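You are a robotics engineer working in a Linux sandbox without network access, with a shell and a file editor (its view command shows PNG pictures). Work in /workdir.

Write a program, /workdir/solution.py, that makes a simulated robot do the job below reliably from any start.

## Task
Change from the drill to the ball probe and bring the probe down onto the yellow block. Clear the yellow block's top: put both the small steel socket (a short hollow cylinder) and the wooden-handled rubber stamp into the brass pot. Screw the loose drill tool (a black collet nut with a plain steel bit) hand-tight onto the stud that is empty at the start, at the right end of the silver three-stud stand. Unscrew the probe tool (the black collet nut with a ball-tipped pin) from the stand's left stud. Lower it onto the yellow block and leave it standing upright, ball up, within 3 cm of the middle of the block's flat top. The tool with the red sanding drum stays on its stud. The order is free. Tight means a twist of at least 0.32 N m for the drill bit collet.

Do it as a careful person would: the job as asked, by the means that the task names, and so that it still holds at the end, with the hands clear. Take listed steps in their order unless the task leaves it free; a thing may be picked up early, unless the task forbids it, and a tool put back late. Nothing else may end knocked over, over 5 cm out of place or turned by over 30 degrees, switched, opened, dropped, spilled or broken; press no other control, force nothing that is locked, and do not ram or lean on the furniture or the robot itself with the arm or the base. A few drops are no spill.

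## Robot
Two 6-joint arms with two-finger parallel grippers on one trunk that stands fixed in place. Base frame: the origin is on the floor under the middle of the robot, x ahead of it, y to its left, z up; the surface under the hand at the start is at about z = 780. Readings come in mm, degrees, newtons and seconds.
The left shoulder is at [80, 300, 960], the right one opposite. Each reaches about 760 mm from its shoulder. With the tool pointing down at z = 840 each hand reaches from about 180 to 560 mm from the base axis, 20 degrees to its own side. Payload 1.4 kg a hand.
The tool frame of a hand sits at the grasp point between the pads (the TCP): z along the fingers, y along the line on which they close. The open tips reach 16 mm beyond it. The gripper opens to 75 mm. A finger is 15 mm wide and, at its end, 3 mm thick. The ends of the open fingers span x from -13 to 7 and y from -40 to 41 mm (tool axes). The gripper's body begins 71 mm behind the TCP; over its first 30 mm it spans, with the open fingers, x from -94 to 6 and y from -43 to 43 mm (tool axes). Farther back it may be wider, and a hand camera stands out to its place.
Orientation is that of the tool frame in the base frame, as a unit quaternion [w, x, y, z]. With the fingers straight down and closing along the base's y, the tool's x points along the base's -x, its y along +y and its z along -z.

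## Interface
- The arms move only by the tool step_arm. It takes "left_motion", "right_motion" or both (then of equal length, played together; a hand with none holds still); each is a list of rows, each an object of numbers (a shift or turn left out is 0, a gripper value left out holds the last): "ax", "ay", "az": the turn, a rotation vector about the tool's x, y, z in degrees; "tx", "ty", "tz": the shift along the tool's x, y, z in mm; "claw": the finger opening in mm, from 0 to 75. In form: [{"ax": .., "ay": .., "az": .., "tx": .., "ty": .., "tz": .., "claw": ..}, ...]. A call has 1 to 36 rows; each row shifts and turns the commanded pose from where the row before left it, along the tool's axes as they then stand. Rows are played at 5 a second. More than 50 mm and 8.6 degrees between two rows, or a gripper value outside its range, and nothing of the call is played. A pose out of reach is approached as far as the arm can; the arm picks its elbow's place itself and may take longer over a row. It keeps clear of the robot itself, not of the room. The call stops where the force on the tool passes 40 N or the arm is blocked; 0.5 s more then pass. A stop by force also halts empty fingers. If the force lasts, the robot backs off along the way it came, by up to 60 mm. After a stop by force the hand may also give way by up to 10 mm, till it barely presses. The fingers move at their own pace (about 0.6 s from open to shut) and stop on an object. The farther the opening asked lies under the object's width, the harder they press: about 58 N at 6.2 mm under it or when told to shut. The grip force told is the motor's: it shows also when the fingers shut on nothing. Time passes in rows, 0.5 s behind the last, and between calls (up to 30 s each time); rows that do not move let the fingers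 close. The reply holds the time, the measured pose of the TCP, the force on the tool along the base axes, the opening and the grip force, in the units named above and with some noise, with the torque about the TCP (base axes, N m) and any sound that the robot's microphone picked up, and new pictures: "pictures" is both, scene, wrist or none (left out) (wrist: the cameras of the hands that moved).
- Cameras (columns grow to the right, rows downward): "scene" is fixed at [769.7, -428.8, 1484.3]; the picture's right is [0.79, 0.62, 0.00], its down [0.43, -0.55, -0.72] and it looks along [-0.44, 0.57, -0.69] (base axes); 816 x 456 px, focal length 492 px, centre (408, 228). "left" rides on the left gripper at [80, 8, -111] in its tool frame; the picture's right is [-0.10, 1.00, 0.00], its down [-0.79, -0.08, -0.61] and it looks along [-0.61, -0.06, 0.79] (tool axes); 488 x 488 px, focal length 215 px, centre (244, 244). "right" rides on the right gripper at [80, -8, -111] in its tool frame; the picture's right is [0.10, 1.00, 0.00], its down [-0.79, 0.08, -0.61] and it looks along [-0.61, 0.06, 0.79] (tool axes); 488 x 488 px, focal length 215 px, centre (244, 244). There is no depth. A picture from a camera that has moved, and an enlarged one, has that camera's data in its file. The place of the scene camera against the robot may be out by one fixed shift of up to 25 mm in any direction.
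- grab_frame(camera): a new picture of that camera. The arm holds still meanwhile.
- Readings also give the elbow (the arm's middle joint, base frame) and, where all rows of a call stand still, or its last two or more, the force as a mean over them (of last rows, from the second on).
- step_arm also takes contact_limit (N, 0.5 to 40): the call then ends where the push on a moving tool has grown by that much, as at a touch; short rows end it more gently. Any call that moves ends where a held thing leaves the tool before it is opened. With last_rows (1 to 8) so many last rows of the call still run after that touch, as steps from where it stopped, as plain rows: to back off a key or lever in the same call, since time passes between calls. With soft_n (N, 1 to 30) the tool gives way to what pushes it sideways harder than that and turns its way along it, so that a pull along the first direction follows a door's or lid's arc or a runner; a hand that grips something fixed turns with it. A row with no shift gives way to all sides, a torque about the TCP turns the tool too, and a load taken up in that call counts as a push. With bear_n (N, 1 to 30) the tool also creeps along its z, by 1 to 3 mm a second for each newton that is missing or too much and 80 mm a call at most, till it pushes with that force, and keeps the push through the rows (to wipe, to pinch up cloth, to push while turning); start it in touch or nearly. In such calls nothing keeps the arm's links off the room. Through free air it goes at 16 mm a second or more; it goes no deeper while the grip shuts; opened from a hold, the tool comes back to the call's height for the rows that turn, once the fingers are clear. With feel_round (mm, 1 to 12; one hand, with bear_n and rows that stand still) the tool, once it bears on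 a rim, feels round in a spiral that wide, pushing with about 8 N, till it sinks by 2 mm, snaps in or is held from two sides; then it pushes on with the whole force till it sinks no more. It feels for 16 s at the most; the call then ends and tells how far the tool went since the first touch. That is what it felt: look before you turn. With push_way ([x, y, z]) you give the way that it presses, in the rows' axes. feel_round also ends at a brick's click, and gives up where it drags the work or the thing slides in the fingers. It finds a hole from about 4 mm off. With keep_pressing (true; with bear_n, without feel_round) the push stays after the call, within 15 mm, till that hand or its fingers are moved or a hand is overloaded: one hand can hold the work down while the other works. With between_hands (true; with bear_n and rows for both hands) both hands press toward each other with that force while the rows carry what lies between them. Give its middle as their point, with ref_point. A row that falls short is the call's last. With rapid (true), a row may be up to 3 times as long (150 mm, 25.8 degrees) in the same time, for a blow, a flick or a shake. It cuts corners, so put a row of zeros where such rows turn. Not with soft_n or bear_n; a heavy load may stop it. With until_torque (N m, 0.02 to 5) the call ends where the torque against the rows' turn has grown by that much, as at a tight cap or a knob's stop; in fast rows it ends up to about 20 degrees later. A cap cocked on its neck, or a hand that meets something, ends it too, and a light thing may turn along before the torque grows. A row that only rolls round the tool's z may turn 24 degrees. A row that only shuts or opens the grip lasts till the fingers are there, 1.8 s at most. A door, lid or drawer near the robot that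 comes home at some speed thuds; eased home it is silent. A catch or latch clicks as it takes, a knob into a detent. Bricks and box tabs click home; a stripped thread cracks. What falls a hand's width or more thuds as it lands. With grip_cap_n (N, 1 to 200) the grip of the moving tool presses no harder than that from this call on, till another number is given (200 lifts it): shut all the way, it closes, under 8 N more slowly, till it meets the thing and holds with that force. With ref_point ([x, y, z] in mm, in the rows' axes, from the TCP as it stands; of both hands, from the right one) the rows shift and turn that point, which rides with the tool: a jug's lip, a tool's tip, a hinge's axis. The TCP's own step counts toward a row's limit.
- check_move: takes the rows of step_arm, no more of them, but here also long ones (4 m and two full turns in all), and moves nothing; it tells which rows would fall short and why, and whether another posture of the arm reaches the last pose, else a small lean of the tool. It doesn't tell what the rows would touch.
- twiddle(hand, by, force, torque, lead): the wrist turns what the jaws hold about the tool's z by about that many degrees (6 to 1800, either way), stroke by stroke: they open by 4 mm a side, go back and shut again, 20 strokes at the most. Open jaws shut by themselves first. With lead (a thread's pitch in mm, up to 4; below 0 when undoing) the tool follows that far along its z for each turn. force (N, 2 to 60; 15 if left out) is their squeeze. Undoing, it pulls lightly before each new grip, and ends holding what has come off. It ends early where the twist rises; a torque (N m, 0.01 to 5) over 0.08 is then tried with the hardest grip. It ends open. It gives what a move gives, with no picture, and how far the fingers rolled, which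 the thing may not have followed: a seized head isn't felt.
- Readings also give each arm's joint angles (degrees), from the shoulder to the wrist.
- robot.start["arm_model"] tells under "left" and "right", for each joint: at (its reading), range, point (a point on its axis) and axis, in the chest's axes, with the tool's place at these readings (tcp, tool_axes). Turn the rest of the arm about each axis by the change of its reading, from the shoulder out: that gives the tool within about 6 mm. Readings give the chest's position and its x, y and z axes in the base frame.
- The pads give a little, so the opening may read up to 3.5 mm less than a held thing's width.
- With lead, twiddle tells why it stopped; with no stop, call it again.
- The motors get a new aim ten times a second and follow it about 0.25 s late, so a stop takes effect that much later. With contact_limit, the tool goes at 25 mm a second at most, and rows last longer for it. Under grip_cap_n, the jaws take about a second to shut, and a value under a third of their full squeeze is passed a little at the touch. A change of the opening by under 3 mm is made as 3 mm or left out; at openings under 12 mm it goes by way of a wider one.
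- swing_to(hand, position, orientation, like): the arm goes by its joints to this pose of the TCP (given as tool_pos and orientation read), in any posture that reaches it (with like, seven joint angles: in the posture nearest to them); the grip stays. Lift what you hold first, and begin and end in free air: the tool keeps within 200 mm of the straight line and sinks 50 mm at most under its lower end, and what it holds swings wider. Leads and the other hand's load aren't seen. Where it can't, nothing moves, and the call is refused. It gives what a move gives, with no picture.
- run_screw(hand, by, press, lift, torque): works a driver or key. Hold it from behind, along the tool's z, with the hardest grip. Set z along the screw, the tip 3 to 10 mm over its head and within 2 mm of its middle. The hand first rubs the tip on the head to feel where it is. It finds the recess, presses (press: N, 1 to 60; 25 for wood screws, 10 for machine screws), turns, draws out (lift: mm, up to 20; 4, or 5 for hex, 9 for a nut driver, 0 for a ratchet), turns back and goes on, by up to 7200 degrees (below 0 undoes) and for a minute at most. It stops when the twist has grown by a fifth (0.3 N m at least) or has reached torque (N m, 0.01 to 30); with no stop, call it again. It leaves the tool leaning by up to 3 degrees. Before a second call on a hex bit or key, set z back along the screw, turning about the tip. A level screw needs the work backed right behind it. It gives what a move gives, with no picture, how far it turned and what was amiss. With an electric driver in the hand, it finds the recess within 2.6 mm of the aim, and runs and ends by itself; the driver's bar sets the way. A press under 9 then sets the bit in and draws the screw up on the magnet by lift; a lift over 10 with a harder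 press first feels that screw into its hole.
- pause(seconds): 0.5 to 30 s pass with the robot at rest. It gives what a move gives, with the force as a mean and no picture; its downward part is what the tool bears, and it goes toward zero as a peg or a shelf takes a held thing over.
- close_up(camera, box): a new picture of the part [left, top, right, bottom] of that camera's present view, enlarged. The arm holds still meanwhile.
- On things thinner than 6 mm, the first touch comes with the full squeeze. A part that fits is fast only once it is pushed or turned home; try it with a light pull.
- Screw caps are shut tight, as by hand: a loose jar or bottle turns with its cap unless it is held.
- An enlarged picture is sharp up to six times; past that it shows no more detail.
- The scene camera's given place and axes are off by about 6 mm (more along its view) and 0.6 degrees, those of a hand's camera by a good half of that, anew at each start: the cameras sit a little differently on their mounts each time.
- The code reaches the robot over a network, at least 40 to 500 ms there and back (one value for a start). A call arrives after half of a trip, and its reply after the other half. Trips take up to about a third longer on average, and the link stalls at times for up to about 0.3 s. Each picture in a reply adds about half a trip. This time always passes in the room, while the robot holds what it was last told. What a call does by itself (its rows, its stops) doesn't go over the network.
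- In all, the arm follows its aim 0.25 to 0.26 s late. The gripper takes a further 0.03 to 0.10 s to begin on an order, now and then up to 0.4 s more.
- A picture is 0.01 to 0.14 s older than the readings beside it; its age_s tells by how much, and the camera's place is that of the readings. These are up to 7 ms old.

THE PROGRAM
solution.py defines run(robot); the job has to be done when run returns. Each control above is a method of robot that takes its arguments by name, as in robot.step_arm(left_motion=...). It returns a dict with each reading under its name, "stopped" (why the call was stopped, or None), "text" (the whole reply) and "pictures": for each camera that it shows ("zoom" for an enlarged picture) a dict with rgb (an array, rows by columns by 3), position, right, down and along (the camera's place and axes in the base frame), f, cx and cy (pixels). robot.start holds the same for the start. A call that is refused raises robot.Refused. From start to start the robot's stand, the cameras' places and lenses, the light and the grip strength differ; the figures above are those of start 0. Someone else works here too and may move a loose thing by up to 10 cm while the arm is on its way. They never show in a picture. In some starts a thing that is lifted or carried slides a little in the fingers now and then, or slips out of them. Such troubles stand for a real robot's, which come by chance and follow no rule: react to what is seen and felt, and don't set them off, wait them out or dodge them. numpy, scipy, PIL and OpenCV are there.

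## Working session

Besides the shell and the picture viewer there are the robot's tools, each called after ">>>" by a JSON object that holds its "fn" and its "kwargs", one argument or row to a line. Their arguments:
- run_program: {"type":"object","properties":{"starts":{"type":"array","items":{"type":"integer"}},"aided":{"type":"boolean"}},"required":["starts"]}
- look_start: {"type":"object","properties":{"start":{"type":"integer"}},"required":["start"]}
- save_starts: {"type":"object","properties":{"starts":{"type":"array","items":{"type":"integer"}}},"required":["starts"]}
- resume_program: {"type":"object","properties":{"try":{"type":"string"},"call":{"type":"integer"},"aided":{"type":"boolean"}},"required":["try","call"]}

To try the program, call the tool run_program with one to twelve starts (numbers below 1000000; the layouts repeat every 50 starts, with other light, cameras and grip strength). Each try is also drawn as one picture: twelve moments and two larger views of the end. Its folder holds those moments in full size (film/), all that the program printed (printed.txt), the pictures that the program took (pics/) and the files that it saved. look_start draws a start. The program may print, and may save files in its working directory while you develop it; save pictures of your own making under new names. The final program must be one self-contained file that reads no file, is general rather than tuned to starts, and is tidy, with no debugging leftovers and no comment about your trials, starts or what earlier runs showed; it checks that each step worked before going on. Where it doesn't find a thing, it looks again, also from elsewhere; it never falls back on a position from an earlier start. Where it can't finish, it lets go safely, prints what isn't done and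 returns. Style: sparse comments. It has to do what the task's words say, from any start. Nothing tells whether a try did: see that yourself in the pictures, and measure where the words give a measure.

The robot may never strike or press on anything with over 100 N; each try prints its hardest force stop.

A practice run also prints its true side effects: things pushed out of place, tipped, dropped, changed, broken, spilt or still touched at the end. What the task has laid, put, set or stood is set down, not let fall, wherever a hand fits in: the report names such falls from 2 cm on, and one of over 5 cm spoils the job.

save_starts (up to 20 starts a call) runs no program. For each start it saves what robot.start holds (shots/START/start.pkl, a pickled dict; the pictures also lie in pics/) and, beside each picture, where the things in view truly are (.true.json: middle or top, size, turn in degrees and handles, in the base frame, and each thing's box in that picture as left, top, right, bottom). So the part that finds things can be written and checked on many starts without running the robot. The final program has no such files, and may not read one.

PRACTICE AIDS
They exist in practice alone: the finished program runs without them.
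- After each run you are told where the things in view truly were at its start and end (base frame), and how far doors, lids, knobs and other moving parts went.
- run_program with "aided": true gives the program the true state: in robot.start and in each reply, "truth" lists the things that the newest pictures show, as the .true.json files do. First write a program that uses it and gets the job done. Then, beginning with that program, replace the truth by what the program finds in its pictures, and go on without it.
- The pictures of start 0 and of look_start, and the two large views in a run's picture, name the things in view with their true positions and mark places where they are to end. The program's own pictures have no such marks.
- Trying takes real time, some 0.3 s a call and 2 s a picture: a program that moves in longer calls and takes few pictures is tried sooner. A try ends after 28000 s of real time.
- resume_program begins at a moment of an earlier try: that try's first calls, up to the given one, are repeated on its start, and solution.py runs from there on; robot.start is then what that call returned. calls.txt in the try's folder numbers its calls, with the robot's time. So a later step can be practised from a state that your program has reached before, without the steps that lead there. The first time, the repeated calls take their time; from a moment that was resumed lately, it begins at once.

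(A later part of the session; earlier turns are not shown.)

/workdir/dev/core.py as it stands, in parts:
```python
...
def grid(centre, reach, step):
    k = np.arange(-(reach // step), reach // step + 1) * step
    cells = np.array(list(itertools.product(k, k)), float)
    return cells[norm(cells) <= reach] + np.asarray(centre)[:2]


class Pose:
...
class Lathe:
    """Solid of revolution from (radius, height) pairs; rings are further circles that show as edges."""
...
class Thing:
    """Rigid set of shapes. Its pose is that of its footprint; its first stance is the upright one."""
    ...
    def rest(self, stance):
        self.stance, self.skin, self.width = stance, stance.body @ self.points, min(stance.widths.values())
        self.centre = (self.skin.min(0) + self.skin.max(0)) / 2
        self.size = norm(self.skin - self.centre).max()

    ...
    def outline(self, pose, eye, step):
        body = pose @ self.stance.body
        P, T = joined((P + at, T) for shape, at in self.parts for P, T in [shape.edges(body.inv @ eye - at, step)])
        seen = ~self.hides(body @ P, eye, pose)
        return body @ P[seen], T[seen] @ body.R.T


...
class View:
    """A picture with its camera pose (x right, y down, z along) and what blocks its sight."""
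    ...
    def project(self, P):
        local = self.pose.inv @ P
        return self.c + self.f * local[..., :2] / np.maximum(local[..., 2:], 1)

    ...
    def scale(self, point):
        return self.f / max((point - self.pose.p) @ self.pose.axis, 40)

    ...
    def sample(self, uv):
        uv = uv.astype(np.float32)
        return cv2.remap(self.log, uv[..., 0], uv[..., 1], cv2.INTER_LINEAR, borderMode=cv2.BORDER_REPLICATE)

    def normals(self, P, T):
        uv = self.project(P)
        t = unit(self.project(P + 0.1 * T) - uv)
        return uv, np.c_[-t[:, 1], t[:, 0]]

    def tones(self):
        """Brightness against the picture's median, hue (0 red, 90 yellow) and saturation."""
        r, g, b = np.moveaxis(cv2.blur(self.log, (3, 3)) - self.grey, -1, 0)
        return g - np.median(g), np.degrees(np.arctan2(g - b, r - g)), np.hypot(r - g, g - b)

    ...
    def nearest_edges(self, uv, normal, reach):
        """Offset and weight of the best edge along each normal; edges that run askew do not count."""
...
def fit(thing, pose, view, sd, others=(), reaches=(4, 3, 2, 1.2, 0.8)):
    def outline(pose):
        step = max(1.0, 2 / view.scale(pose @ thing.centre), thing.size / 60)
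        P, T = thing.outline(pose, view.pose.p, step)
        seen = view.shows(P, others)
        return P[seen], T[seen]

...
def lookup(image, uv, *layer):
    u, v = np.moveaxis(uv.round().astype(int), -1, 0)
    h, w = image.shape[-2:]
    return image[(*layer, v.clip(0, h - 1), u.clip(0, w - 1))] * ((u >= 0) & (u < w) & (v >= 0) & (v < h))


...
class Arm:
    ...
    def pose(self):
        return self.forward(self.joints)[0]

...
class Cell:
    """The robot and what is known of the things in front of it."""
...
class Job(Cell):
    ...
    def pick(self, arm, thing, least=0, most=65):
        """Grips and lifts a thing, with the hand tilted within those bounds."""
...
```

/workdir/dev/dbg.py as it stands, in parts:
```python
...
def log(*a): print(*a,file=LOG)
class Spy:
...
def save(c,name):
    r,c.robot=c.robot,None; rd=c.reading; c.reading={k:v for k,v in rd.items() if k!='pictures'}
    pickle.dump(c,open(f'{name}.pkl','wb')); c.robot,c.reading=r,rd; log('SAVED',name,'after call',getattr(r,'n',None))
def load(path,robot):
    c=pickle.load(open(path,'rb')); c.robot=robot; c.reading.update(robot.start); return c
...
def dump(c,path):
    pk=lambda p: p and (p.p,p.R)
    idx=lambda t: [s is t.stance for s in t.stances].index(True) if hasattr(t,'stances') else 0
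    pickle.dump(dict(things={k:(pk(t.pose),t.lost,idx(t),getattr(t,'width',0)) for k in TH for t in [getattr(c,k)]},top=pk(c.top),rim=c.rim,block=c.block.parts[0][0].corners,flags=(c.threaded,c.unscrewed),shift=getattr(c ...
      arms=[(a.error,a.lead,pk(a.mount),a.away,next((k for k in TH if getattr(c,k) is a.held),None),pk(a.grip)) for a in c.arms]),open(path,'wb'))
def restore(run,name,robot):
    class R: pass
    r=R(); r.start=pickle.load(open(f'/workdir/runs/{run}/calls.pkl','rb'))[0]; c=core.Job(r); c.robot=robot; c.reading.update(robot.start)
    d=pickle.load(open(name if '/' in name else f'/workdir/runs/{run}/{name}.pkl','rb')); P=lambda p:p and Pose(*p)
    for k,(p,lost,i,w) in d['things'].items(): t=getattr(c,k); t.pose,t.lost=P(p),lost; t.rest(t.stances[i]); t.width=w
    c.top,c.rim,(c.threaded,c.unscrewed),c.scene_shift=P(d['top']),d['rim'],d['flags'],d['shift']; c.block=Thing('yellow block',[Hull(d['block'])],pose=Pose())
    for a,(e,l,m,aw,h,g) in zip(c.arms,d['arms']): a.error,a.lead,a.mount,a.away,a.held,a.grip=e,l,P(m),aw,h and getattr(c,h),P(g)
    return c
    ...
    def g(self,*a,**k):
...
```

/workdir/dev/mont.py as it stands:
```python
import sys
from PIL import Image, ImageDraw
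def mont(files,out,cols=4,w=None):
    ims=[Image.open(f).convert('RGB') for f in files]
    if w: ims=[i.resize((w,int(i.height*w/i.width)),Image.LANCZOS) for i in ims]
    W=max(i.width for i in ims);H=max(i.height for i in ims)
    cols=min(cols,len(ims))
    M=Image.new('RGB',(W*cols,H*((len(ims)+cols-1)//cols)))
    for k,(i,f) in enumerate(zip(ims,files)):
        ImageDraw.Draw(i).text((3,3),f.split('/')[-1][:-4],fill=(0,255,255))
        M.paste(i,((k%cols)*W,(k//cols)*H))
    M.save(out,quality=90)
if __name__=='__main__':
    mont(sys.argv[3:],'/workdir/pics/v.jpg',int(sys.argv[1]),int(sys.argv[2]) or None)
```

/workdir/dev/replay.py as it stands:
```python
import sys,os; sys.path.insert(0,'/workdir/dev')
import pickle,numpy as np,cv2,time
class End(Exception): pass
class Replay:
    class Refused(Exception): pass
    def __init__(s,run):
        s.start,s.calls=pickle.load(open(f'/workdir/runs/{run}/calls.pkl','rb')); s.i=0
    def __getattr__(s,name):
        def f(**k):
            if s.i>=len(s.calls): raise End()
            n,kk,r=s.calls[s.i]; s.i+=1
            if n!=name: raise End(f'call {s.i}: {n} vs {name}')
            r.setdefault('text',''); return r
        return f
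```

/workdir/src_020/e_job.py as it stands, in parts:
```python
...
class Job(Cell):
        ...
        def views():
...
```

View /workdir/pics/v.jpg

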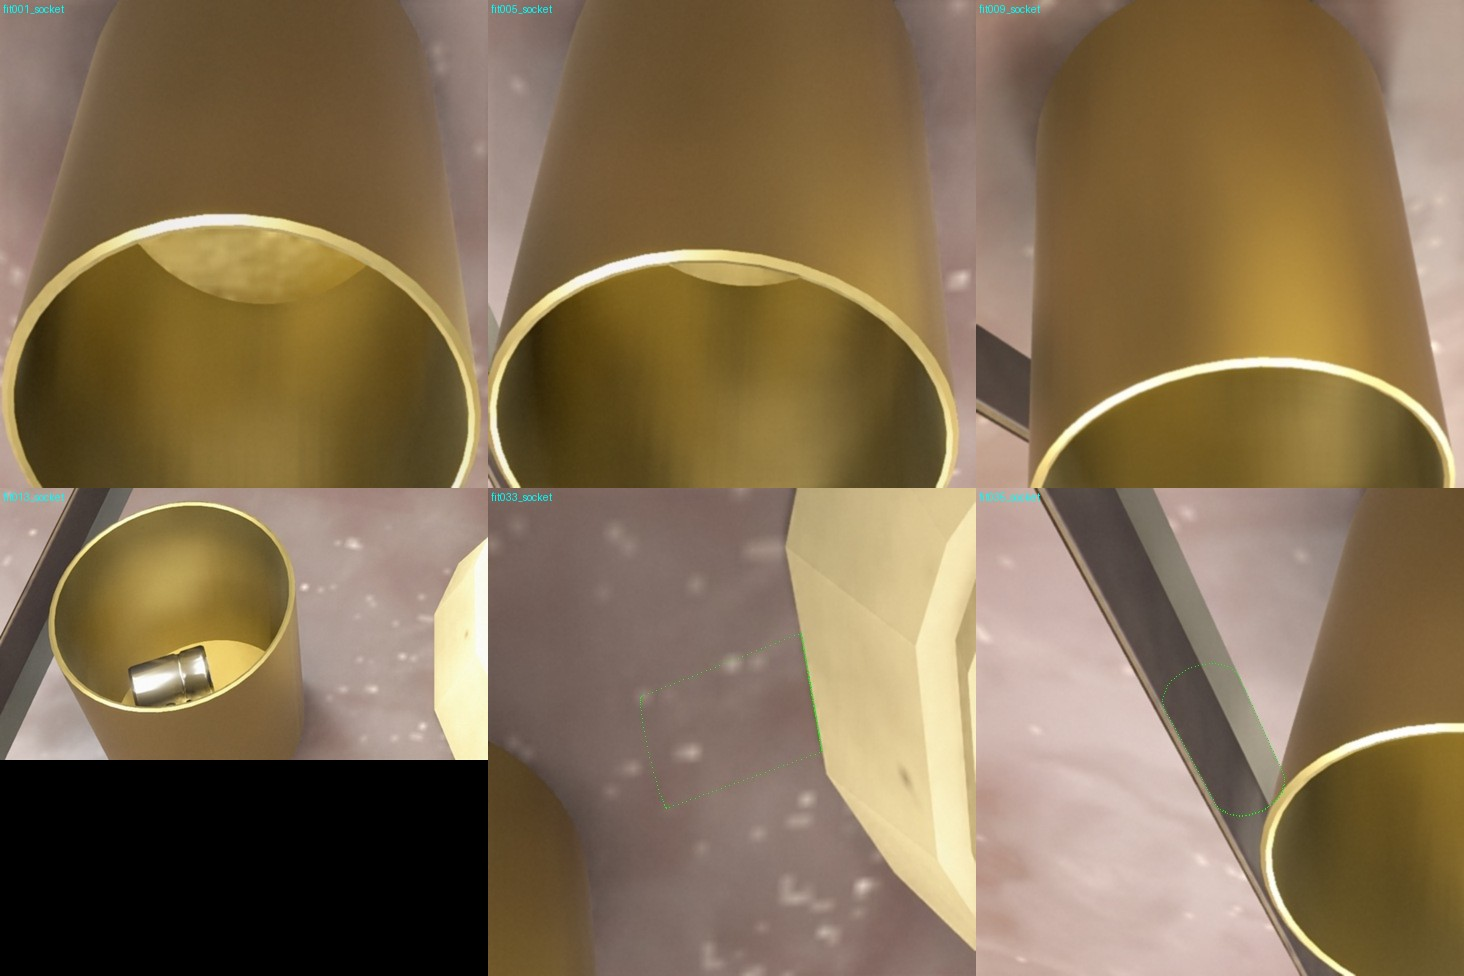

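```bash
cd /workdir/runs/022_start12; grep -vE "^#.*step_arm" log.txt | cut -c1-170 | head -40; cd ../../dev; python mont.py 3 488 ../runs/022_start12/fit00[1-9]*.jpg ../runs/022_start12/fit010*.jpg
```

```text
X> put_in_pot socket
X> search brass pot
X> search socket
#1 close_up {'camera': 'right', 'box': [347, 185, 488, 326]}
   detect[1] socket share 0.00 0.2s
   detect[2] socket [624.7  46.3 831.6] [ 4.4  0.8 -0. ] share 0.34 0.3s
   detect[3] socket lying share 0.00 0.5s
   detect[4] socket lying [632.6 -21.1 826.6] [ 4.4 -0.8 43.3] share 0.39 0.5s
#2 close_up {'camera': 'right', 'box': [395, 243, 476, 324]}
   detect[5] socket lying [641.6 -14.9 831.9] [ 4.3 -1.6 69.4] share 0.29 0.2s
#3 close_up {'camera': 'right', 'box': [393, 223, 474, 304]}
   detect[6] socket lying [565.2 -54.2 817.8] [  3.2   2.9 -63.3] share 0.73 0.3s
X> pass_over socket 0 55
X! pass_over: the socket cannot be passed to the right hand
X! put_in_pot: the socket cannot be passed to the right hand
X> back_off
X> put_in_pot socket
X> search brass pot
X> search socket
X> pass_over socket 0 55
X! pass_over: the socket cannot be passed to the right hand
X! put_in_pot: the socket cannot be passed to the right hand
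X> back_off
X> put_in_pot socket
X> search brass pot
X> search socket
X> pass_over socket 0 55
X! pass_over: the socket cannot be passed to the right hand
X! put_in_pot: the socket cannot be passed to the right hand
X> back_off
X> put_in_pot socket
X> search brass pot
X> search socket
X> pass_over socket 0 55
X! pass_over: the socket cannot be passed to the right hand
X! put_in_pot: the socket cannot be passed to the right hand
X> back_off
X> put_in_pot socket
X> search brass pot
X> search socket
```

View /workdir/pics/v.jpg

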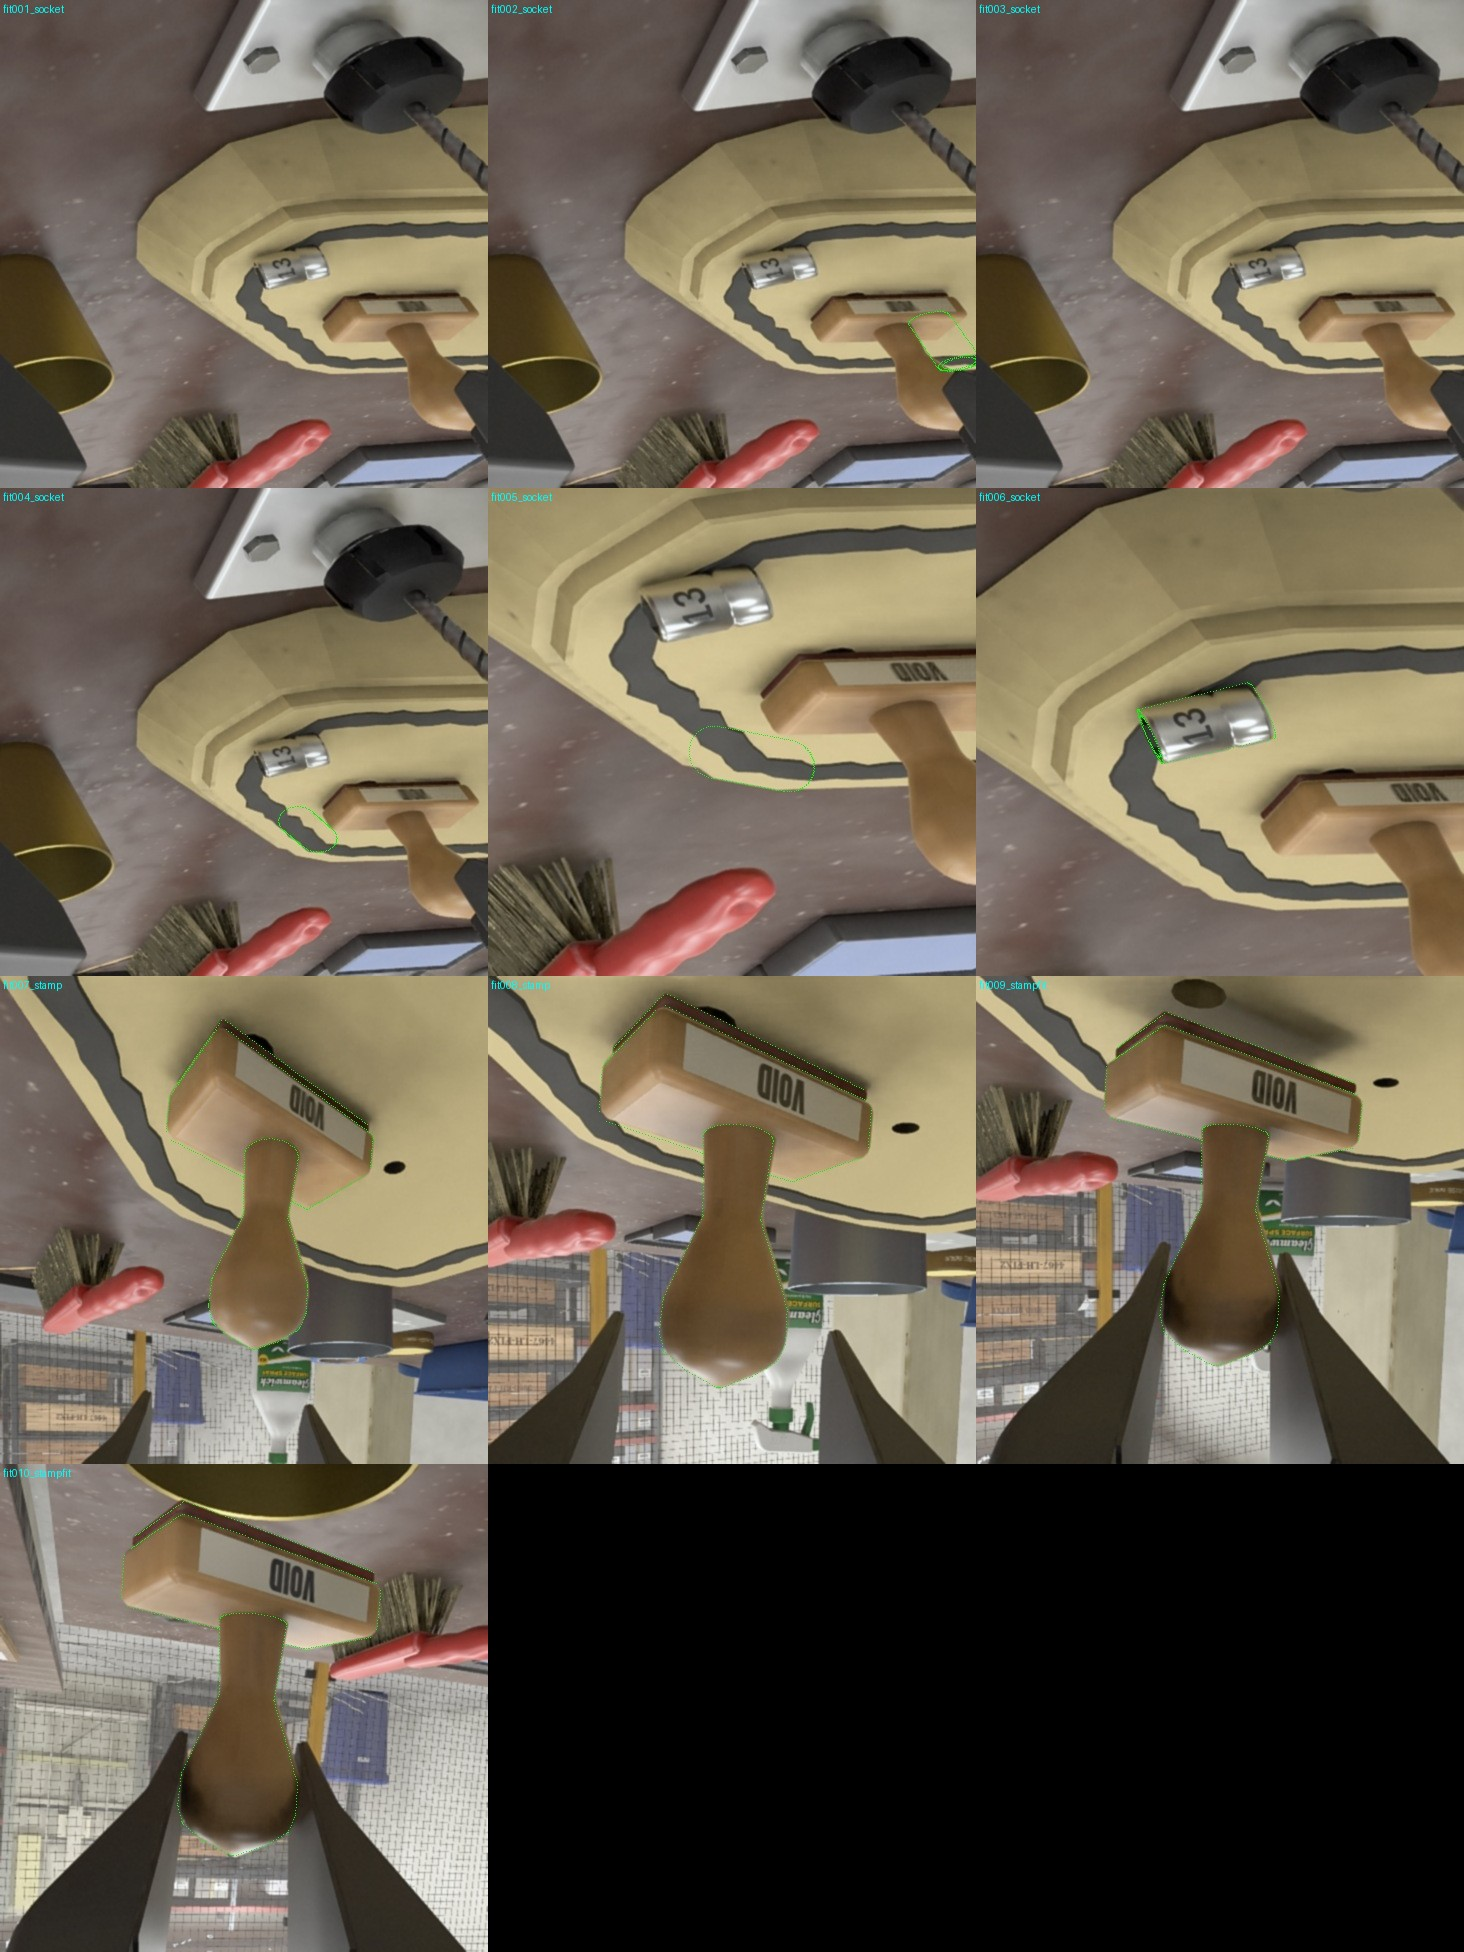

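```bash
cd /workdir/dev; cat > cap.py <<'EOF'
"Replays a resume run and pickles the arguments of spot/refind."
import sys,os,pickle
os.makedirs('/tmp/cap',exist_ok=True); os.chdir('/tmp/cap'); sys.path.insert(0,'/workdir/dev')
from replay import *
from dbg import *
import core,scen
name=sys.argv[1]
r=Replay(name); run,state,code=scen.pick(r.start['time_s'])
s=Spy(r); job=restore(run,state,s); out=[]
class Stop(BaseException): pass
_rf=core.Cell.refind
def refind(self,thing,view,pose,reach,depth=2.5):
    R=_rf(self,thing,view,pose,reach,depth)
    if thing is not self.socket: raise Stop()
    out.append(('refind',view.log,view.pose.p,view.pose.R,view.f,view.c,view.grey,thing.standing,R[0],R[1].p,R[1].R)); return R
core.Cell.refind=refind
_sp=core.Cell.spot
def spot(self,thing,view,near,reach,st):
    out.append(('spot',view.log,view.pose.p,view.pose.R,view.f,view.c,view.grey,near,reach)); return _sp(self,thing,view,near,reach,st)
core.Cell.spot=spot
try: exec(code,dict(globals(),job=job))
except Stop: pass
pickle.dump((run,state,out),open(f'/tmp/cap/{name}.pkl','wb')); print(len(out))
EOF
python cap.py 021_start15; python cap.py 022_start12
cat > t1.py <<'EOF'
import sys,os,pickle; sys.path.insert(0,'/workdir/dev'); os.chdir('/tmp/cap')
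from dbg import *
import core
def mk(o):
    v=View.__new__(View); v.log,v.pose,v.f,v.c,v.grey=o[1],Pose(o[2],o[3]),o[4],o[5],o[6]; v.blockers=[]; v.extent=np.array(v.log.shape[1::-1]); return v
class R: start={}
def case(name):
    run,state,out=pickle.load(open(f'/tmp/cap/{name}.pkl','rb')); return restore(run,state,R()),out
if __name__=='__main__':
  for name in '021_start15','022_start12':
    job,out=case(name); s=job.socket
    for o in out:
        v=mk(o)
        if o[0]=='refind':
            s.rest(s.stances[0 if o[7] else 1]); pose=Pose(o[9],o[10]); P,T=s.outline(pose,v.pose.p,1); uv,n=v.normals(P,T); sc=v.scale(pose.p)
            off,w=v.nearest_edges(uv,n,max(2,.8*sc)); ok=abs(off)<max(1,.35*sc)
            spots=v.project(pose@s.skin*0.7+0.3*(pose@s.centre)); g=v.sample(spots[None])[0,:,1]
            print(name,pose.p,'%.2f'%o[8],['%.2f'%(ok&(w>t)).mean() for t in(.2,.4,.6,.9)],'std %.2f'%g.std())
    if name.endswith('15'):
        v=mk([o for o in out if o[0]=='spot'][3]); l,h,sat=v.tones()
        cv2.imwrite('/workdir/pics/v.jpg',np.vstack([np.clip(sat*250,0,255),np.clip(h*2,0,255)]).astype(np.uint8))
EOF
python t1.py
```

```text
the socket cannot be passed to the right hand
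14
the socket cannot be passed to the right hand
3
021_start15 [608.8 -45.3 784.1] 0.36 ['0.39', '0.37', '0.36', '0.21'] std 0.10
021_start15 [ 653.9 -169.   785.6] 0.45 ['0.47', '0.46', '0.44', '0.41'] std 0.08
021_start15 [616.1  48.  833.6] 0.40 ['0.40', '0.40', '0.39', '0.39'] std 0.45
021_start15 [567.1  -0.9 831.6] 0.27 ['0.28', '0.27', '0.27', '0.27'] std 0.44
021_start15 [555.5 -54.3 780.3] 0.63 ['0.63', '0.61', '0.60', '0.60'] std 0.04
021_start15 [546.1 -57.3 775.8] 0.62 ['0.62', '0.60', '0.60', '0.60'] std 0.05
021_start15 [ 615.4 -187.7  784.9] 0.63 ['0.62', '0.59', '0.58', '0.55'] std 0.34
021_start15 [529.9  -7.7 823.4] 0.44 ['0.44', '0.44', '0.44', '0.44'] std 0.45
022_start12 [641.6 -14.9 831.9] 0.29 ['0.27', '0.27', '0.27', '0.27'] std 0.45
022_start12 [565.2 -54.2 817.8] 0.73 ['0.71', '0.71', '0.69', '0.69'] std 0.36
```

View /workdir/pics/v.jpg

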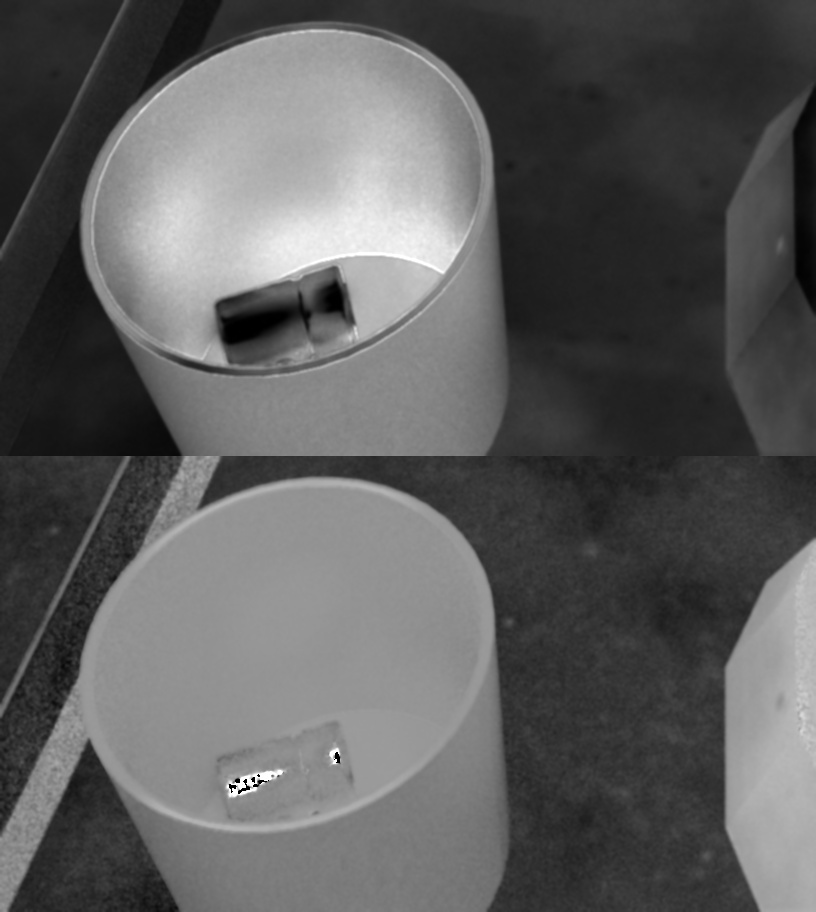

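```bash
cd /workdir/runs; grep -h "detect.* socket" 020_start*/log.txt | awk '{print $(NF-1)}' | sort -n | tr '\n' ' '; echo; grep -h "fit.* socket" 020_start*/log.txt | awk '{print $(NF)}' | sort -n | tr '\n' ' '; echo; grep -n "socket" 020_start10/log.txt | cut -c1-150| head -20; grep -n "socket" 020_start16/log.txt | cut -c1-150| head -20
```

```text
0.00 0.00 0.00 0.00 0.00 0.00 0.00 0.00 0.04 0.13 0.14 0.19 0.19 0.20 0.22 0.22 0.22 0.22 0.24 0.25 0.26 0.30 0.30 0.32 0.32 0.33 0.33 0.34 0.35 0.36 0.36 0.36 0.36 0.37 0.37 0.37 0.38 0.39 0.39 0.40 0.40 0.41 0.41 0.41 0.43 0.45 0.45 0.46 0.47 0.51 0.55 0.59 0.59 0.60 0.62 0.64 0.64 0.65 0.65 0.65 0.66 0.66 0.67 0.67 0.67 0.68 0.68 0.69 0.69 0.69 0.71 0.72 0.73 0.73 0.74 0.74 0.75 0.75 0.76 0.77 0.77 0.78 0.78 0.78 0.78 0.78 0.78 0.79 0.79 0.80 0.80 0.80 0.81 0.81 0.81 0.83 0.83 0.83 0.83 0.84 0.85 0.85 0.85 0.86 0.86 0.86 0.86 0.86 0.86 0.87 0.87 0.87 0.88 0.88 0.88 0.88 0.88 0.88 0.88 0.89 0.89 0.90 0.90 0.91 0.91 
0.31 0.39 0.76 0.78 0.79 0.81 0.84 0.84 0.85 0.85 0.86 0.86 0.86 0.86 0.86 0.87 0.87 0.87 0.88 0.88 0.88 0.89 0.89 0.89 0.89 0.89 0.90 0.90 0.90 0.91 0.92 0.92 0.92 0.92 0.93 0.93 0.93 
34:   detect[11] socket [581.5 152.5 835.6] [ 4.3  0.8 -0. ] share 0.65 0.4s
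35:   detect[12] socket [445.  171.1 780. ] [ 0. -0.  0.] share 0.22 0.3s
36:   detect[13] socket [580.  151.2 835.5] [ 4.1  0.6 -0. ] share 0.78 0.3s
37:   detect[14] socket [718.8 108.5 780.1] [ 0. -0. -0.] share 0.41 0.3s
149:X> put_in_pot socket
151:X> search socket
152:X> pass_over socket 20 55
153:X> pick socket 25 25
157:   detect[29] socket [577.6 148.1 842. ] [ 4.4 -0.1  0. ] share 0.83 0.4s
162:   detect[30] socket [577.6 147.8 843. ] [ 4.9 -0.3  0. ] share 0.85 0.3s
167:   fit[31] socket [ 5.4 -0.2 32.1] [ -21.5 -154.1    4.1] moved [-1.2 -0.1  1.5  0.1 -0.2 -0.1] share 0.90
173:   fit[32] socket [ 5.6 -0.1 31.6] [ -21.5 -154.2    4.4] moved [ 0.3  0.1 -0.4 -0.2 -0.1  0.1] share 0.86
186:   detect[33] socket [518.4  34.  834.3] [  4.2   0.2 -14.3] share 0.88 0.3s
187:X> pick socket 20 55
191:   detect[34] socket [534.6   7.8 836.9] [  4.    0.3 -14.3] share 0.26 0.3s
192:X! pick: the socket was not where it had been
193:X! put_in_pot: the socket was not where it had been
197:X> put_in_pot socket
199:X> search socket
201:   detect[35] socket [576.7  25.2 826.8] [ 4.1  0.9 -0. ] share 0.78 0.3s
48:   detect[11] socket [678.1 143.  835.4] [ 4.6  0.2 -0. ] share 0.62 0.3s
49:   detect[12] socket [774.4  22.6 780. ] [-0. -0.  0.] share 0.19 0.2s
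50:   detect[13] socket [675.9 144.1 835.6] [ 4.5  0.2 -0. ] share 0.68 0.3s
51:   detect[14] socket [562.3 176.6 780. ] [ 0.3  0.4 -0. ] share 0.33 0.2s
169:X> put_in_pot socket
171:X> search socket
172:X> pass_over socket 40 55
173:X> pick socket 45 45
182:   detect[29] socket [672.9 138.8 838.4] [ 4.4 -0.1  0. ] share 0.88 0.6s
190:   detect[30] socket [673.1 138.7 839.6] [ 4.8 -0.1  0. ] share 0.83 0.3s
200:   fit[31] socket [16.9 -0.3 26.4] [ -30.9 -131.6   12.4] moved [ 0.1 -0.1 -0.3  0.3  0.1 -0.3] share 0.89
209:   fit[32] socket [17.  -0.3 26.3] [ -30.9 -131.6   12.4] moved [ 0.1 -0.  -0.1  0.   0.  -0. ] share 0.85
228:   detect[33] socket [617.7  21.6 831.4] [  4.3   0.3 -24.4] share 0.78 0.3s
229:X> pick socket 40 55
233:   detect[34] socket [615.5  26.9 829.3] [  4.5   0.5 -24.4] share 0.80 0.4s
237:   detect[35] socket [612.2  26.5 829.2] [  4.    1.1 -24.4] share 0.86 0.2s
242:   fit[36] socket [14.9 -0.1 27.2] [  62.9 -122.4  -26.4] moved [-1.3  0.2  2.1  0.1 -0.2 -0. ] share 0.79
243:X> socket_release
244:X< socket_release [ 9.4  2.7 64.7] tilt 50 low 31 2.4s
247:   fit[37] socket [14.7 -0.2 27.4] [  63.1 -123.1  -26.5] moved [-0.2 -0.1  0.2  0.3 -0.7 -0.3] share 0.89
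```

```bash
cd /workdir/dev; python - <<'EOF'
from PIL import Image
import glob
fs=['../runs/020_start10/fit030_socket.jpg','../runs/020_start10/fit031_socketfit.jpg','../runs/020_start16/fit030_socket.jpg','../runs/020_start10/fit035_socket.jpg']
M=Image.new('RGB',(1400,1400))
for k,f in enumerate(fs):
    im=Image.open(f); w=im.width
    M.paste(im.crop((94,94,394,394)).resize((700,700),Image.LANCZOS) if k<3 else im.resize((700,700),Image.LANCZOS),((k%2)*700,(k//2)*700))
M.save('/workdir/pics/v.jpg',quality=90)
EOF
```

```text
(no output)
```

View /workdir/pics/v.jpg

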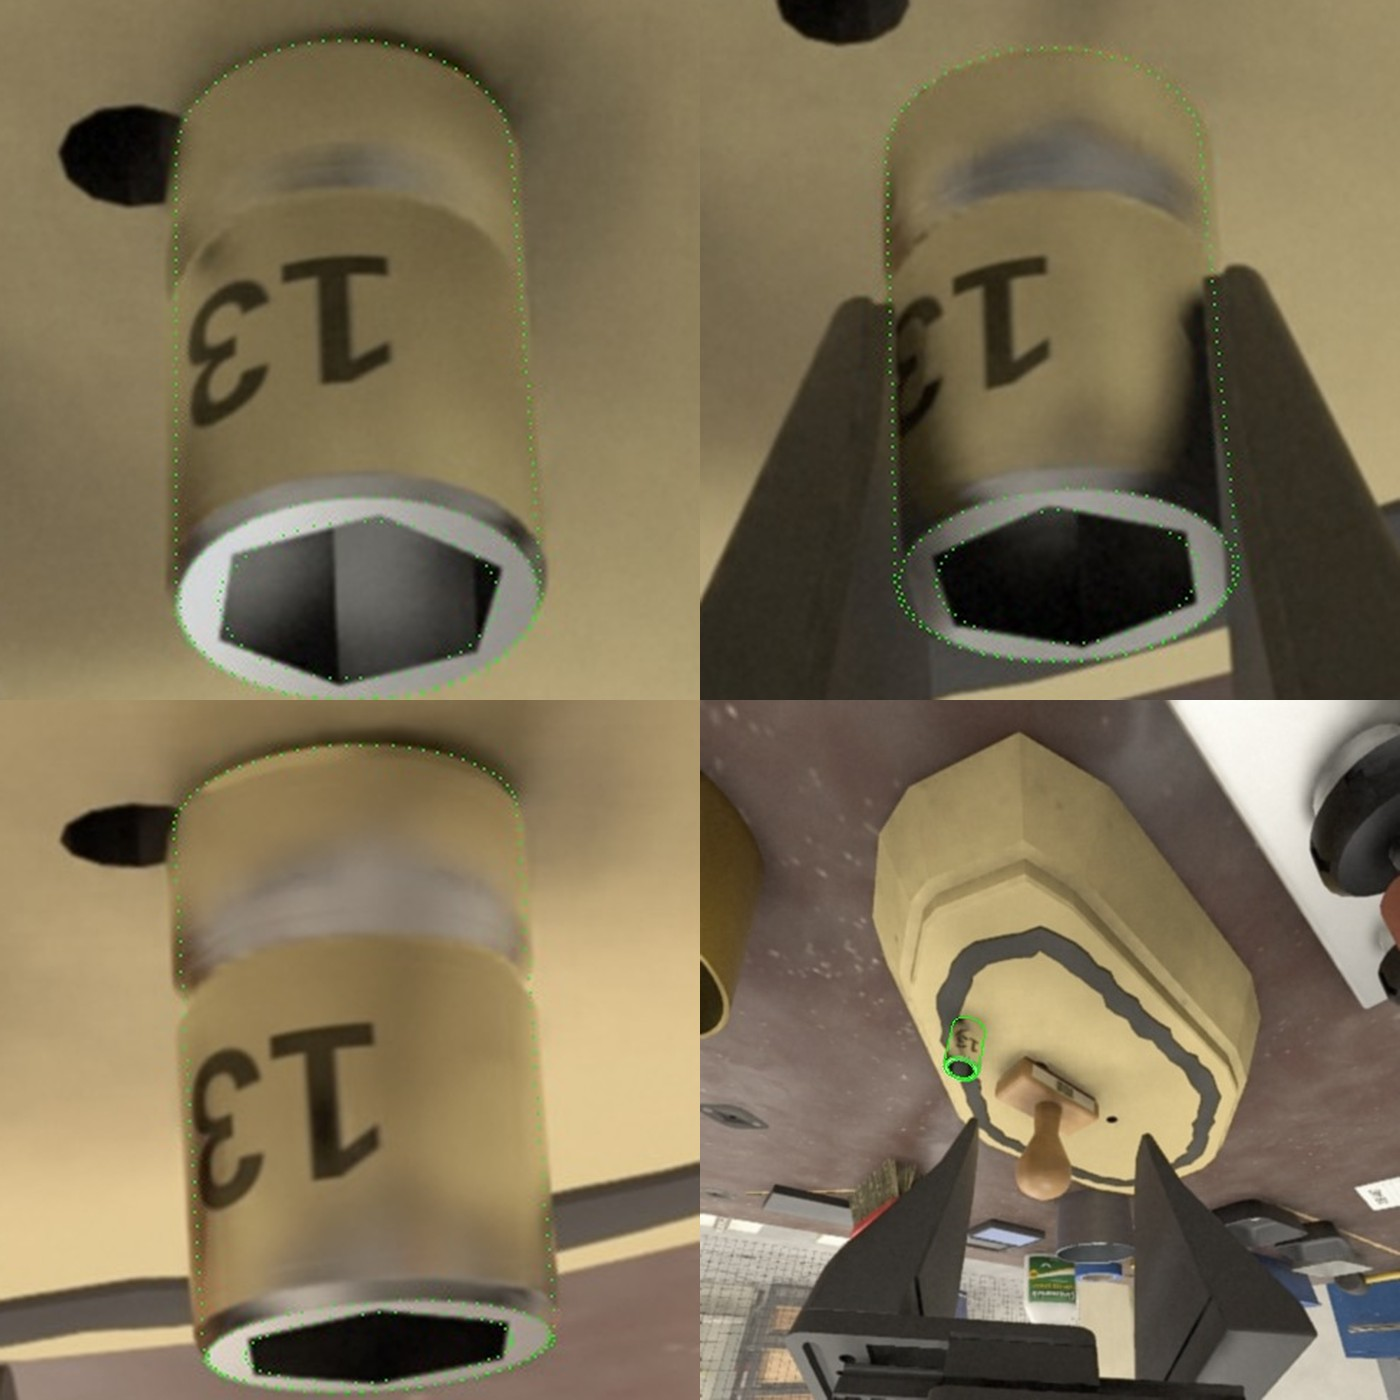

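```bash
cd /workdir; python - <<'EOF'
import json,glob
f=sorted(glob.glob('shots/0/**/*.true.json',recursive=True))[0]
d=json.load(open(f))
for t in (d if isinstance(d,list) else d.get('things',d)): print({k:v for k,v in t.items() if k!='box'})
EOF
grep -h -A0 "g=" runs/020_start1[06]/log.txt | grep -oE "w=1[0-9.]+ g=[0-9.]+" | sort | uniq -c | sort -rn | head -8
```

```text
{'name': 'socket', 'centre': [580.0, 144.0, 852.0], 'size': [19.0, 18.0, 28.0], 'yaw': -90.0, 'tilt': 4, 'foot_top_z': [838.0, 867.0]}
{'name': 'brass oil pot', 'centre': [600.0, -120.0, 820.0], 'size': [84.0, 82.0, 80.0], 'yaw': -90.0, 'tilt': 0, 'foot_top_z': [780.0, 860.0]}
{'name': 'rubber stamp', 'centre': [580.0, 78.0, 872.0], 'size': [62.0, 32.0, 78.0], 'yaw': -90.0, 'tilt': 4, 'foot_top_z': [831.0, 914.0], 'handles': [[580.0, 76.0, 894.0]]}
{'name': 'right collet stud', 'centre': [400.0, -5.0, 809.0], 'size': [30.0, 30.0, 26.0], 'yaw': -90.0, 'tilt': 0, 'foot_top_z': [796.0, 822.0]}
{'name': 'left collet stud', 'centre': [400.0, 165.0, 809.0], 'size': [30.0, 30.0, 26.0], 'yaw': -90.0, 'tilt': 0, 'foot_top_z': [796.0, 822.0]}
{'name': 'ball probe collet', 'centre': [400.0, 165.0, 853.0], 'size': [42.0, 42.0, 74.0], 'yaw': -90.0, 'tilt': 0, 'foot_top_z': [816.0, 890.0]}
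{'name': 'yellow block top', 'top': [580.0, 110.0, 835.0], 'size': [80.0, 100.0], 'yaw': 0.0}
{'name': 'sanding block', 'centre': [380.0, 480.0, 795.0], 'size': [110.0, 62.0, 30.0], 'yaw': -80.0, 'tilt': 0, 'foot_top_z': [780.0, 810.0]}
{'name': 'sanding drum collet', 'centre': [400.0, 80.0, 853.0], 'size': [42.0, 42.0, 74.0], 'yaw': -90.0, 'tilt': 0, 'foot_top_z': [816.0, 890.0]}
{'name': 'drill bit collet', 'centre': [490.0, -110.0, 817.0], 'size': [42.0, 42.0, 74.0], 'yaw': -90.0, 'tilt': 0, 'foot_top_z': [780.0, 854.0]}
{'name': 'small yellow block', 'centre': [578.0, 110.0, 813.0], 'size': [228.0, 317.0, 66.0], 'yaw': 0.0, 'tilt': 0, 'foot_top_z': [780.0, 846.0]}
{'name': 'sponge', 'centre': [380.0, 630.0, 796.0], 'corners': [[416.0, 670.0, 783.0], [357.0, 679.0, 783.0], [344.0, 590.0, 797.0], [403.0, 581.0, 783.0]], 'top_z': 812.0}
{'name': 'index card', 'centre': [510.0, 640.0, 781.0], 'size': [127.0, 76.0, 2.0], 'yaw': -95.0, 'tilt': 0, 'foot_top_z': [780.0, 782.0]}
{'name': 'molded cover', 'centre': [680.0, 570.0, 797.0], 'size': [150.0, 100.0, 34.0], 'yaw': -86.0, 'tilt': 0, 'foot_top_z': [780.0, 814.0]}
{'name': 'scrap tin', 'centre': [800.0, 350.0, 818.0], 'size': [110.0, 107.0, 75.0], 'yaw': -90.0, 'tilt': 0, 'foot_top_z': [780.0, 855.0]}
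      3 w=18.2 g=52.1
      2 w=18.2 g=52.4
      2 w=18.2 g=51.9
      2 w=17.5 g=53.3
      2 w=17.5 g=52.8
      2 w=16.1 g=53.2
      2 w=16.1 g=52.8
      2 w=16.0 g=52.3
```

```bash
cd /workdir/dev; cat state.py; cat > cap2.py <<'EOF'
"Replays an old run and pickles views in which the socket or the pot was fitted."
import sys,os,pickle,importlib
os.makedirs('/tmp/cap',exist_ok=True); os.chdir('/tmp/cap'); sys.path.insert(0,'/workdir/dev')
from replay import *
core=importlib.import_module(sys.argv[1]); name=sys.argv[2]; out=[]
class Stop(BaseException): pass
class Rp(Replay):
    def __getattr__(s,n):
        f=Replay.__getattr__(s,n)
        def g(**k):
            try: return f(**k)
            except End: raise Stop()
        return g
_d=core.detect
def detect(thing,views,*a,**k):
    R=_d(thing,views,*a,**k); v=views[0] if isinstance(views,list) else views
    if thing.name in('socket','brass pot'):
        r=R[0] if isinstance(R,list) else R
        pose=next((x for x in r if isinstance(x,core.Pose)),None); share=next(x for x in r if isinstance(x,float))
        if pose is not None and share>.5: out.append((thing.name,v.log.astype(np.float16),v.pose.p,v.pose.R,v.f,v.c,v.grey,share,pose.p,pose.R,[(b.name,b.pose.p,b.pose.R) for b in v.blockers],sys._getframe(1).f_code.co_name))
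    return R
core.detect=detect
try: core.run(Rp(name))
except Stop: pass
pickle.dump(out,open(f'/tmp/cap/v_{name}.pkl','wb')); print(name,len(out))
EOF
time (ls ../runs | grep -E "^020" | grep -v start11 | xargs -P2 -n1 python cap2.py core_020 2>&1 | tail -20)
```

```text
"Replays an old run with the core that made it and dumps the state after a call."
import sys,os,importlib; os.chdir('/tmp'); sys.path.insert(0,'/workdir/dev')
old=importlib.import_module(sys.argv[1])
import dbg
from replay import *
run=sys.argv[2]; rp=Replay(run); jobs=[]; want=[int(n) for n in sys.argv[3:]]
init=old.Job.__init__
def grab(s,r): init(s,r); jobs.append(s)
old.Job.__init__=grab
call=old.Cell.call
def c(s,*a,**k):
    if rp.i in want: dbg.dump(s,f'/workdir/runs/{run}/state_{rp.i:03d}.pkl'); print(run,rp.i,s.reading['time_s'])
    if rp.i>=max(want): os._exit(0)
    return call(s,*a,**k)
old.Cell.call=c
old.run(rp)
020_start10 15
020_start13 14
020_start14 15
Not done: put the socket into the pot (the socket cannot be passed to the right hand).
020_start12 11
020_start16 14
020_start17 11
Not done: put the socket into the pot (the socket cannot be passed to the right hand).
020_start15 13
020_start18 14
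020_start19 12
020_start6 14
020_start8 14
real	6m40.560s
user	12m49.878s
sys	0m6.887s
```

```bash
cd /workdir/dev; cat > t2.py <<'EOF'
import sys,os,pickle,glob; sys.path.insert(0,'/workdir/dev'); os.chdir('/tmp/cap')
import core; from core import *
np.set_printoptions(precision=2,suppress=True,linewidth=200)
def mk(o):
    v=View.__new__(View); v.log,v.pose,v.f,v.c,v.grey=o[1].astype(np.float32),Pose(o[2],o[3]),o[4],o[5],o[6]; v.blockers=[]; v.extent=np.array(v.log.shape[1::-1]); return v
data=[(f,o) for f in sorted(glob.glob('v_*.pkl')) for o in pickle.load(open(f,'rb'))]
if __name__=='__main__':
  models={'old':Lathe([(8.9,0),(8.9,28)],rings=[(8.7,28),(6.8,28)]),
   'a':Lathe([(9.25,0),(9.25,27.2),(8.6,28)],rings=[(8.6,28),(6.9,28)]),
   'b':Lathe([(8.7,0),(9.25,.6),(9.25,27.2),(8.6,28)],rings=[(8.6,28),(6.9,28)]),
   'c':Lathe([(9.2,0),(9.2,27.3),(8.6,28)],rings=[(8.6,28)]),
   'd':Lathe([(9.15,0),(9.15,27.4),(8.7,28)],rings=[(8.7,28),(6.9,28)]),
   'e':Lathe([(9.15,0),(9.15,27.8)],rings=[(8.7,28),(6.9,28)]),
   }
  S=[(f,o) for f,o in data if o[0]=='socket' and o[8][2]>800]
  for k,m in models.items():
    t=Thing('s',[m]); rows=[]
    for f,o in S:
        v=mk(o); p=Pose(o[8],o[9]); r=fit(t,p,v,[8,8,2.5 if o[11]=='refind' else 1,1,1,.01],reaches=(2,1.2,.8,.8))
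        rows.append((o[11]=='refind',r[1],r[0].p[2]-p.p[2],v.scale(p.p)))
    rows=np.array(rows)
    for q in 0,1:
        R=rows[rows[:,0]==q]; print(k,q,len(R),'share',np.percentile(R[:,1],[0,10,50,90]),'dz',np.percentile(R[:,2],[10,50,90]))
  for f,o in data:
    if o[0]=='brass pot' and o[11]=='refind':
        v=mk(o); pose=Pose(o[8],o[9]); mouth=pose@np.c_[(g:=grid((0,0),34,1)),np.full(len(g),80)]
        sat=lookup(v.tones()[2],v.project(mouth)); print(f[6:-4],np.percentile(sat,[0,1,10,50,90]),end='; ')
EOF
python t2.py
```

```text
old 0 25 share [0.5  0.58 0.67 0.73] dz [-0.05  0.04  0.33]
old 1 47 share [0.71 0.77 0.82 0.88] dz [-0.14  0.01  0.12]
a 0 25 share [0.51 0.57 0.66 0.75] dz [-0.22 -0.12  0.05]
a 1 47 share [0.76 0.79 0.87 0.92] dz [-0.35 -0.13 -0.  ]
b 0 25 share [0.51 0.59 0.68 0.74] dz [-0.25 -0.1   0.11]
b 1 47 share [0.78 0.81 0.87 0.92] dz [-0.07  0.22  0.61]
c 0 25 share [0.51 0.61 0.7  0.77] dz [-0.2  -0.08  0.25]
c 1 47 share [0.76 0.84 0.92 0.97] dz [-0.22 -0.02  0.24]
d 0 25 share [0.47 0.57 0.68 0.75] dz [-0.15 -0.05  0.23]
d 1 47 share [0.75 0.81 0.89 0.93] dz [-0.3  -0.1   0.04]
e 0 25 share [0.46 0.58 0.67 0.74] dz [-0.14 -0.05  0.19]
e 1 47 share [0.75 0.82 0.89 0.93] dz [-0.51 -0.2  -0.03]
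start10 [0.34 0.41 0.52 0.65 0.84]; start10 [0.08 0.09 0.52 0.68 0.85]; start10 [0.16 0.34 0.52 0.63 0.72]; start10 [0.38 0.42 0.48 0.59 0.67]; start10 [0.12 0.13 0.16 0.48 0.56]; start10 [0.19 0.24 0.4  0.52 0.77]; start12 [0.37 0.41 0.47 0.56 0.62]; start12 [0.12 0.13 0.14 0.44 0.52]; start12 [0.28 0.32 0.43 0.52 0.75]; start13 [0.37 0.48 0.56 0.65 0.83]; start13 [0.12 0.16 0.51 0.6  0.69]; start13 [0.11 0.15 0.54 0.6  0.65]; start13 [0.25 0.47 0.53 0.59 0.65]; start13 [0.12 0.13 0.39 0.56 0.66]; start13 [0.26 0.31 0.4  0.66 0.76]; start14 [0.28 0.38 0.49 0.6  0.75]; start14 [0.09 0.1  0.47 0.62 0.75]; start14 [0.08 0.15 0.56 0.63 0.71]; start14 [0.37 0.4  0.46 0.57 0.62]; start14 [0.14 0.15 0.18 0.52 0.62]; start14 [0.25 0.32 0.42 0.59 0.76]; start15 [0.15 0.36 0.51 0.65 0.74]; start15 [0.13 0.13 0.18 0.53 0.71]; start15 [0.29 0.35 0.45 0.53 0.79]; start16 [0.36 0.41 0.47 0.56 0.62]; start16 [0.19 0.43 0.51 0.56 0.62]; start16 [0.07 0.37 0.52 0.57 0.61]; start16 [0.05 0.11 0.41 0.52 0.58]; start16 [0.15 0.22 0.41 0.53 0.6 ]; start16 [0.23 0.32 0.44 0.75 0.81]; start17 [0.4  0.47 0.55 0.64 0.83]; start17 [0.43 0.47 0.56 0.63 0.76]; start17 [0.08 0.13 0.55 0.61 0.68]; start17 [0.43 0.47 0.53 0.6  0.65]; start17 [0.14 0.15 0.18 0.51 0.59]; start17 [0.21 0.26 0.41 0.67 0.77]; start18 [0.46 0.49 0.55 0.61 0.7 ]; start18 [0.14 0.35 0.53 0.59 0.66]; start18 [0.09 0.48 0.55 0.57 0.61]; start18 [0.15 0.46 0.53 0.57 0.62]; start18 [0.19 0.2  0.41 0.52 0.63]; start18 [0.25 0.31 0.43 0.74 0.81]; start19 [0.31 0.39 0.49 0.6  0.73]; start19 [0.1  0.39 0.54 0.62 0.71]; start19 [0.44 0.49 0.57 0.65 0.76]; start19 [0.45 0.47 0.54 0.62 0.69]; start19 [0.14 0.15 0.39 0.57 0.65]; start19 [0.26 0.34 0.45 0.53 0.77]; start6 [0.4  0.45 0.5  0.57 0.62]; start6 [0.27 0.49 0.54 0.58 0.64]; start6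 [0.12 0.45 0.52 0.57 0.61]; start6 [0.06 0.11 0.46 0.54 0.58]; start6 [0.22 0.23 0.35 0.52 0.58]; start6 [0.26 0.33 0.44 0.76 0.83]; start8 [0.24 0.32 0.45 0.54 0.61]; start8 [0.35 0.42 0.5  0.56 0.62]; start8 [0.1  0.38 0.47 0.54 0.59]; start8 [0.09 0.33 0.43 0.52 0.59]; start8 [0.19 0.2  0.39 0.51 0.58]; start8 [0.27 0.33 0.44 0.72 0.8 ]; 
```

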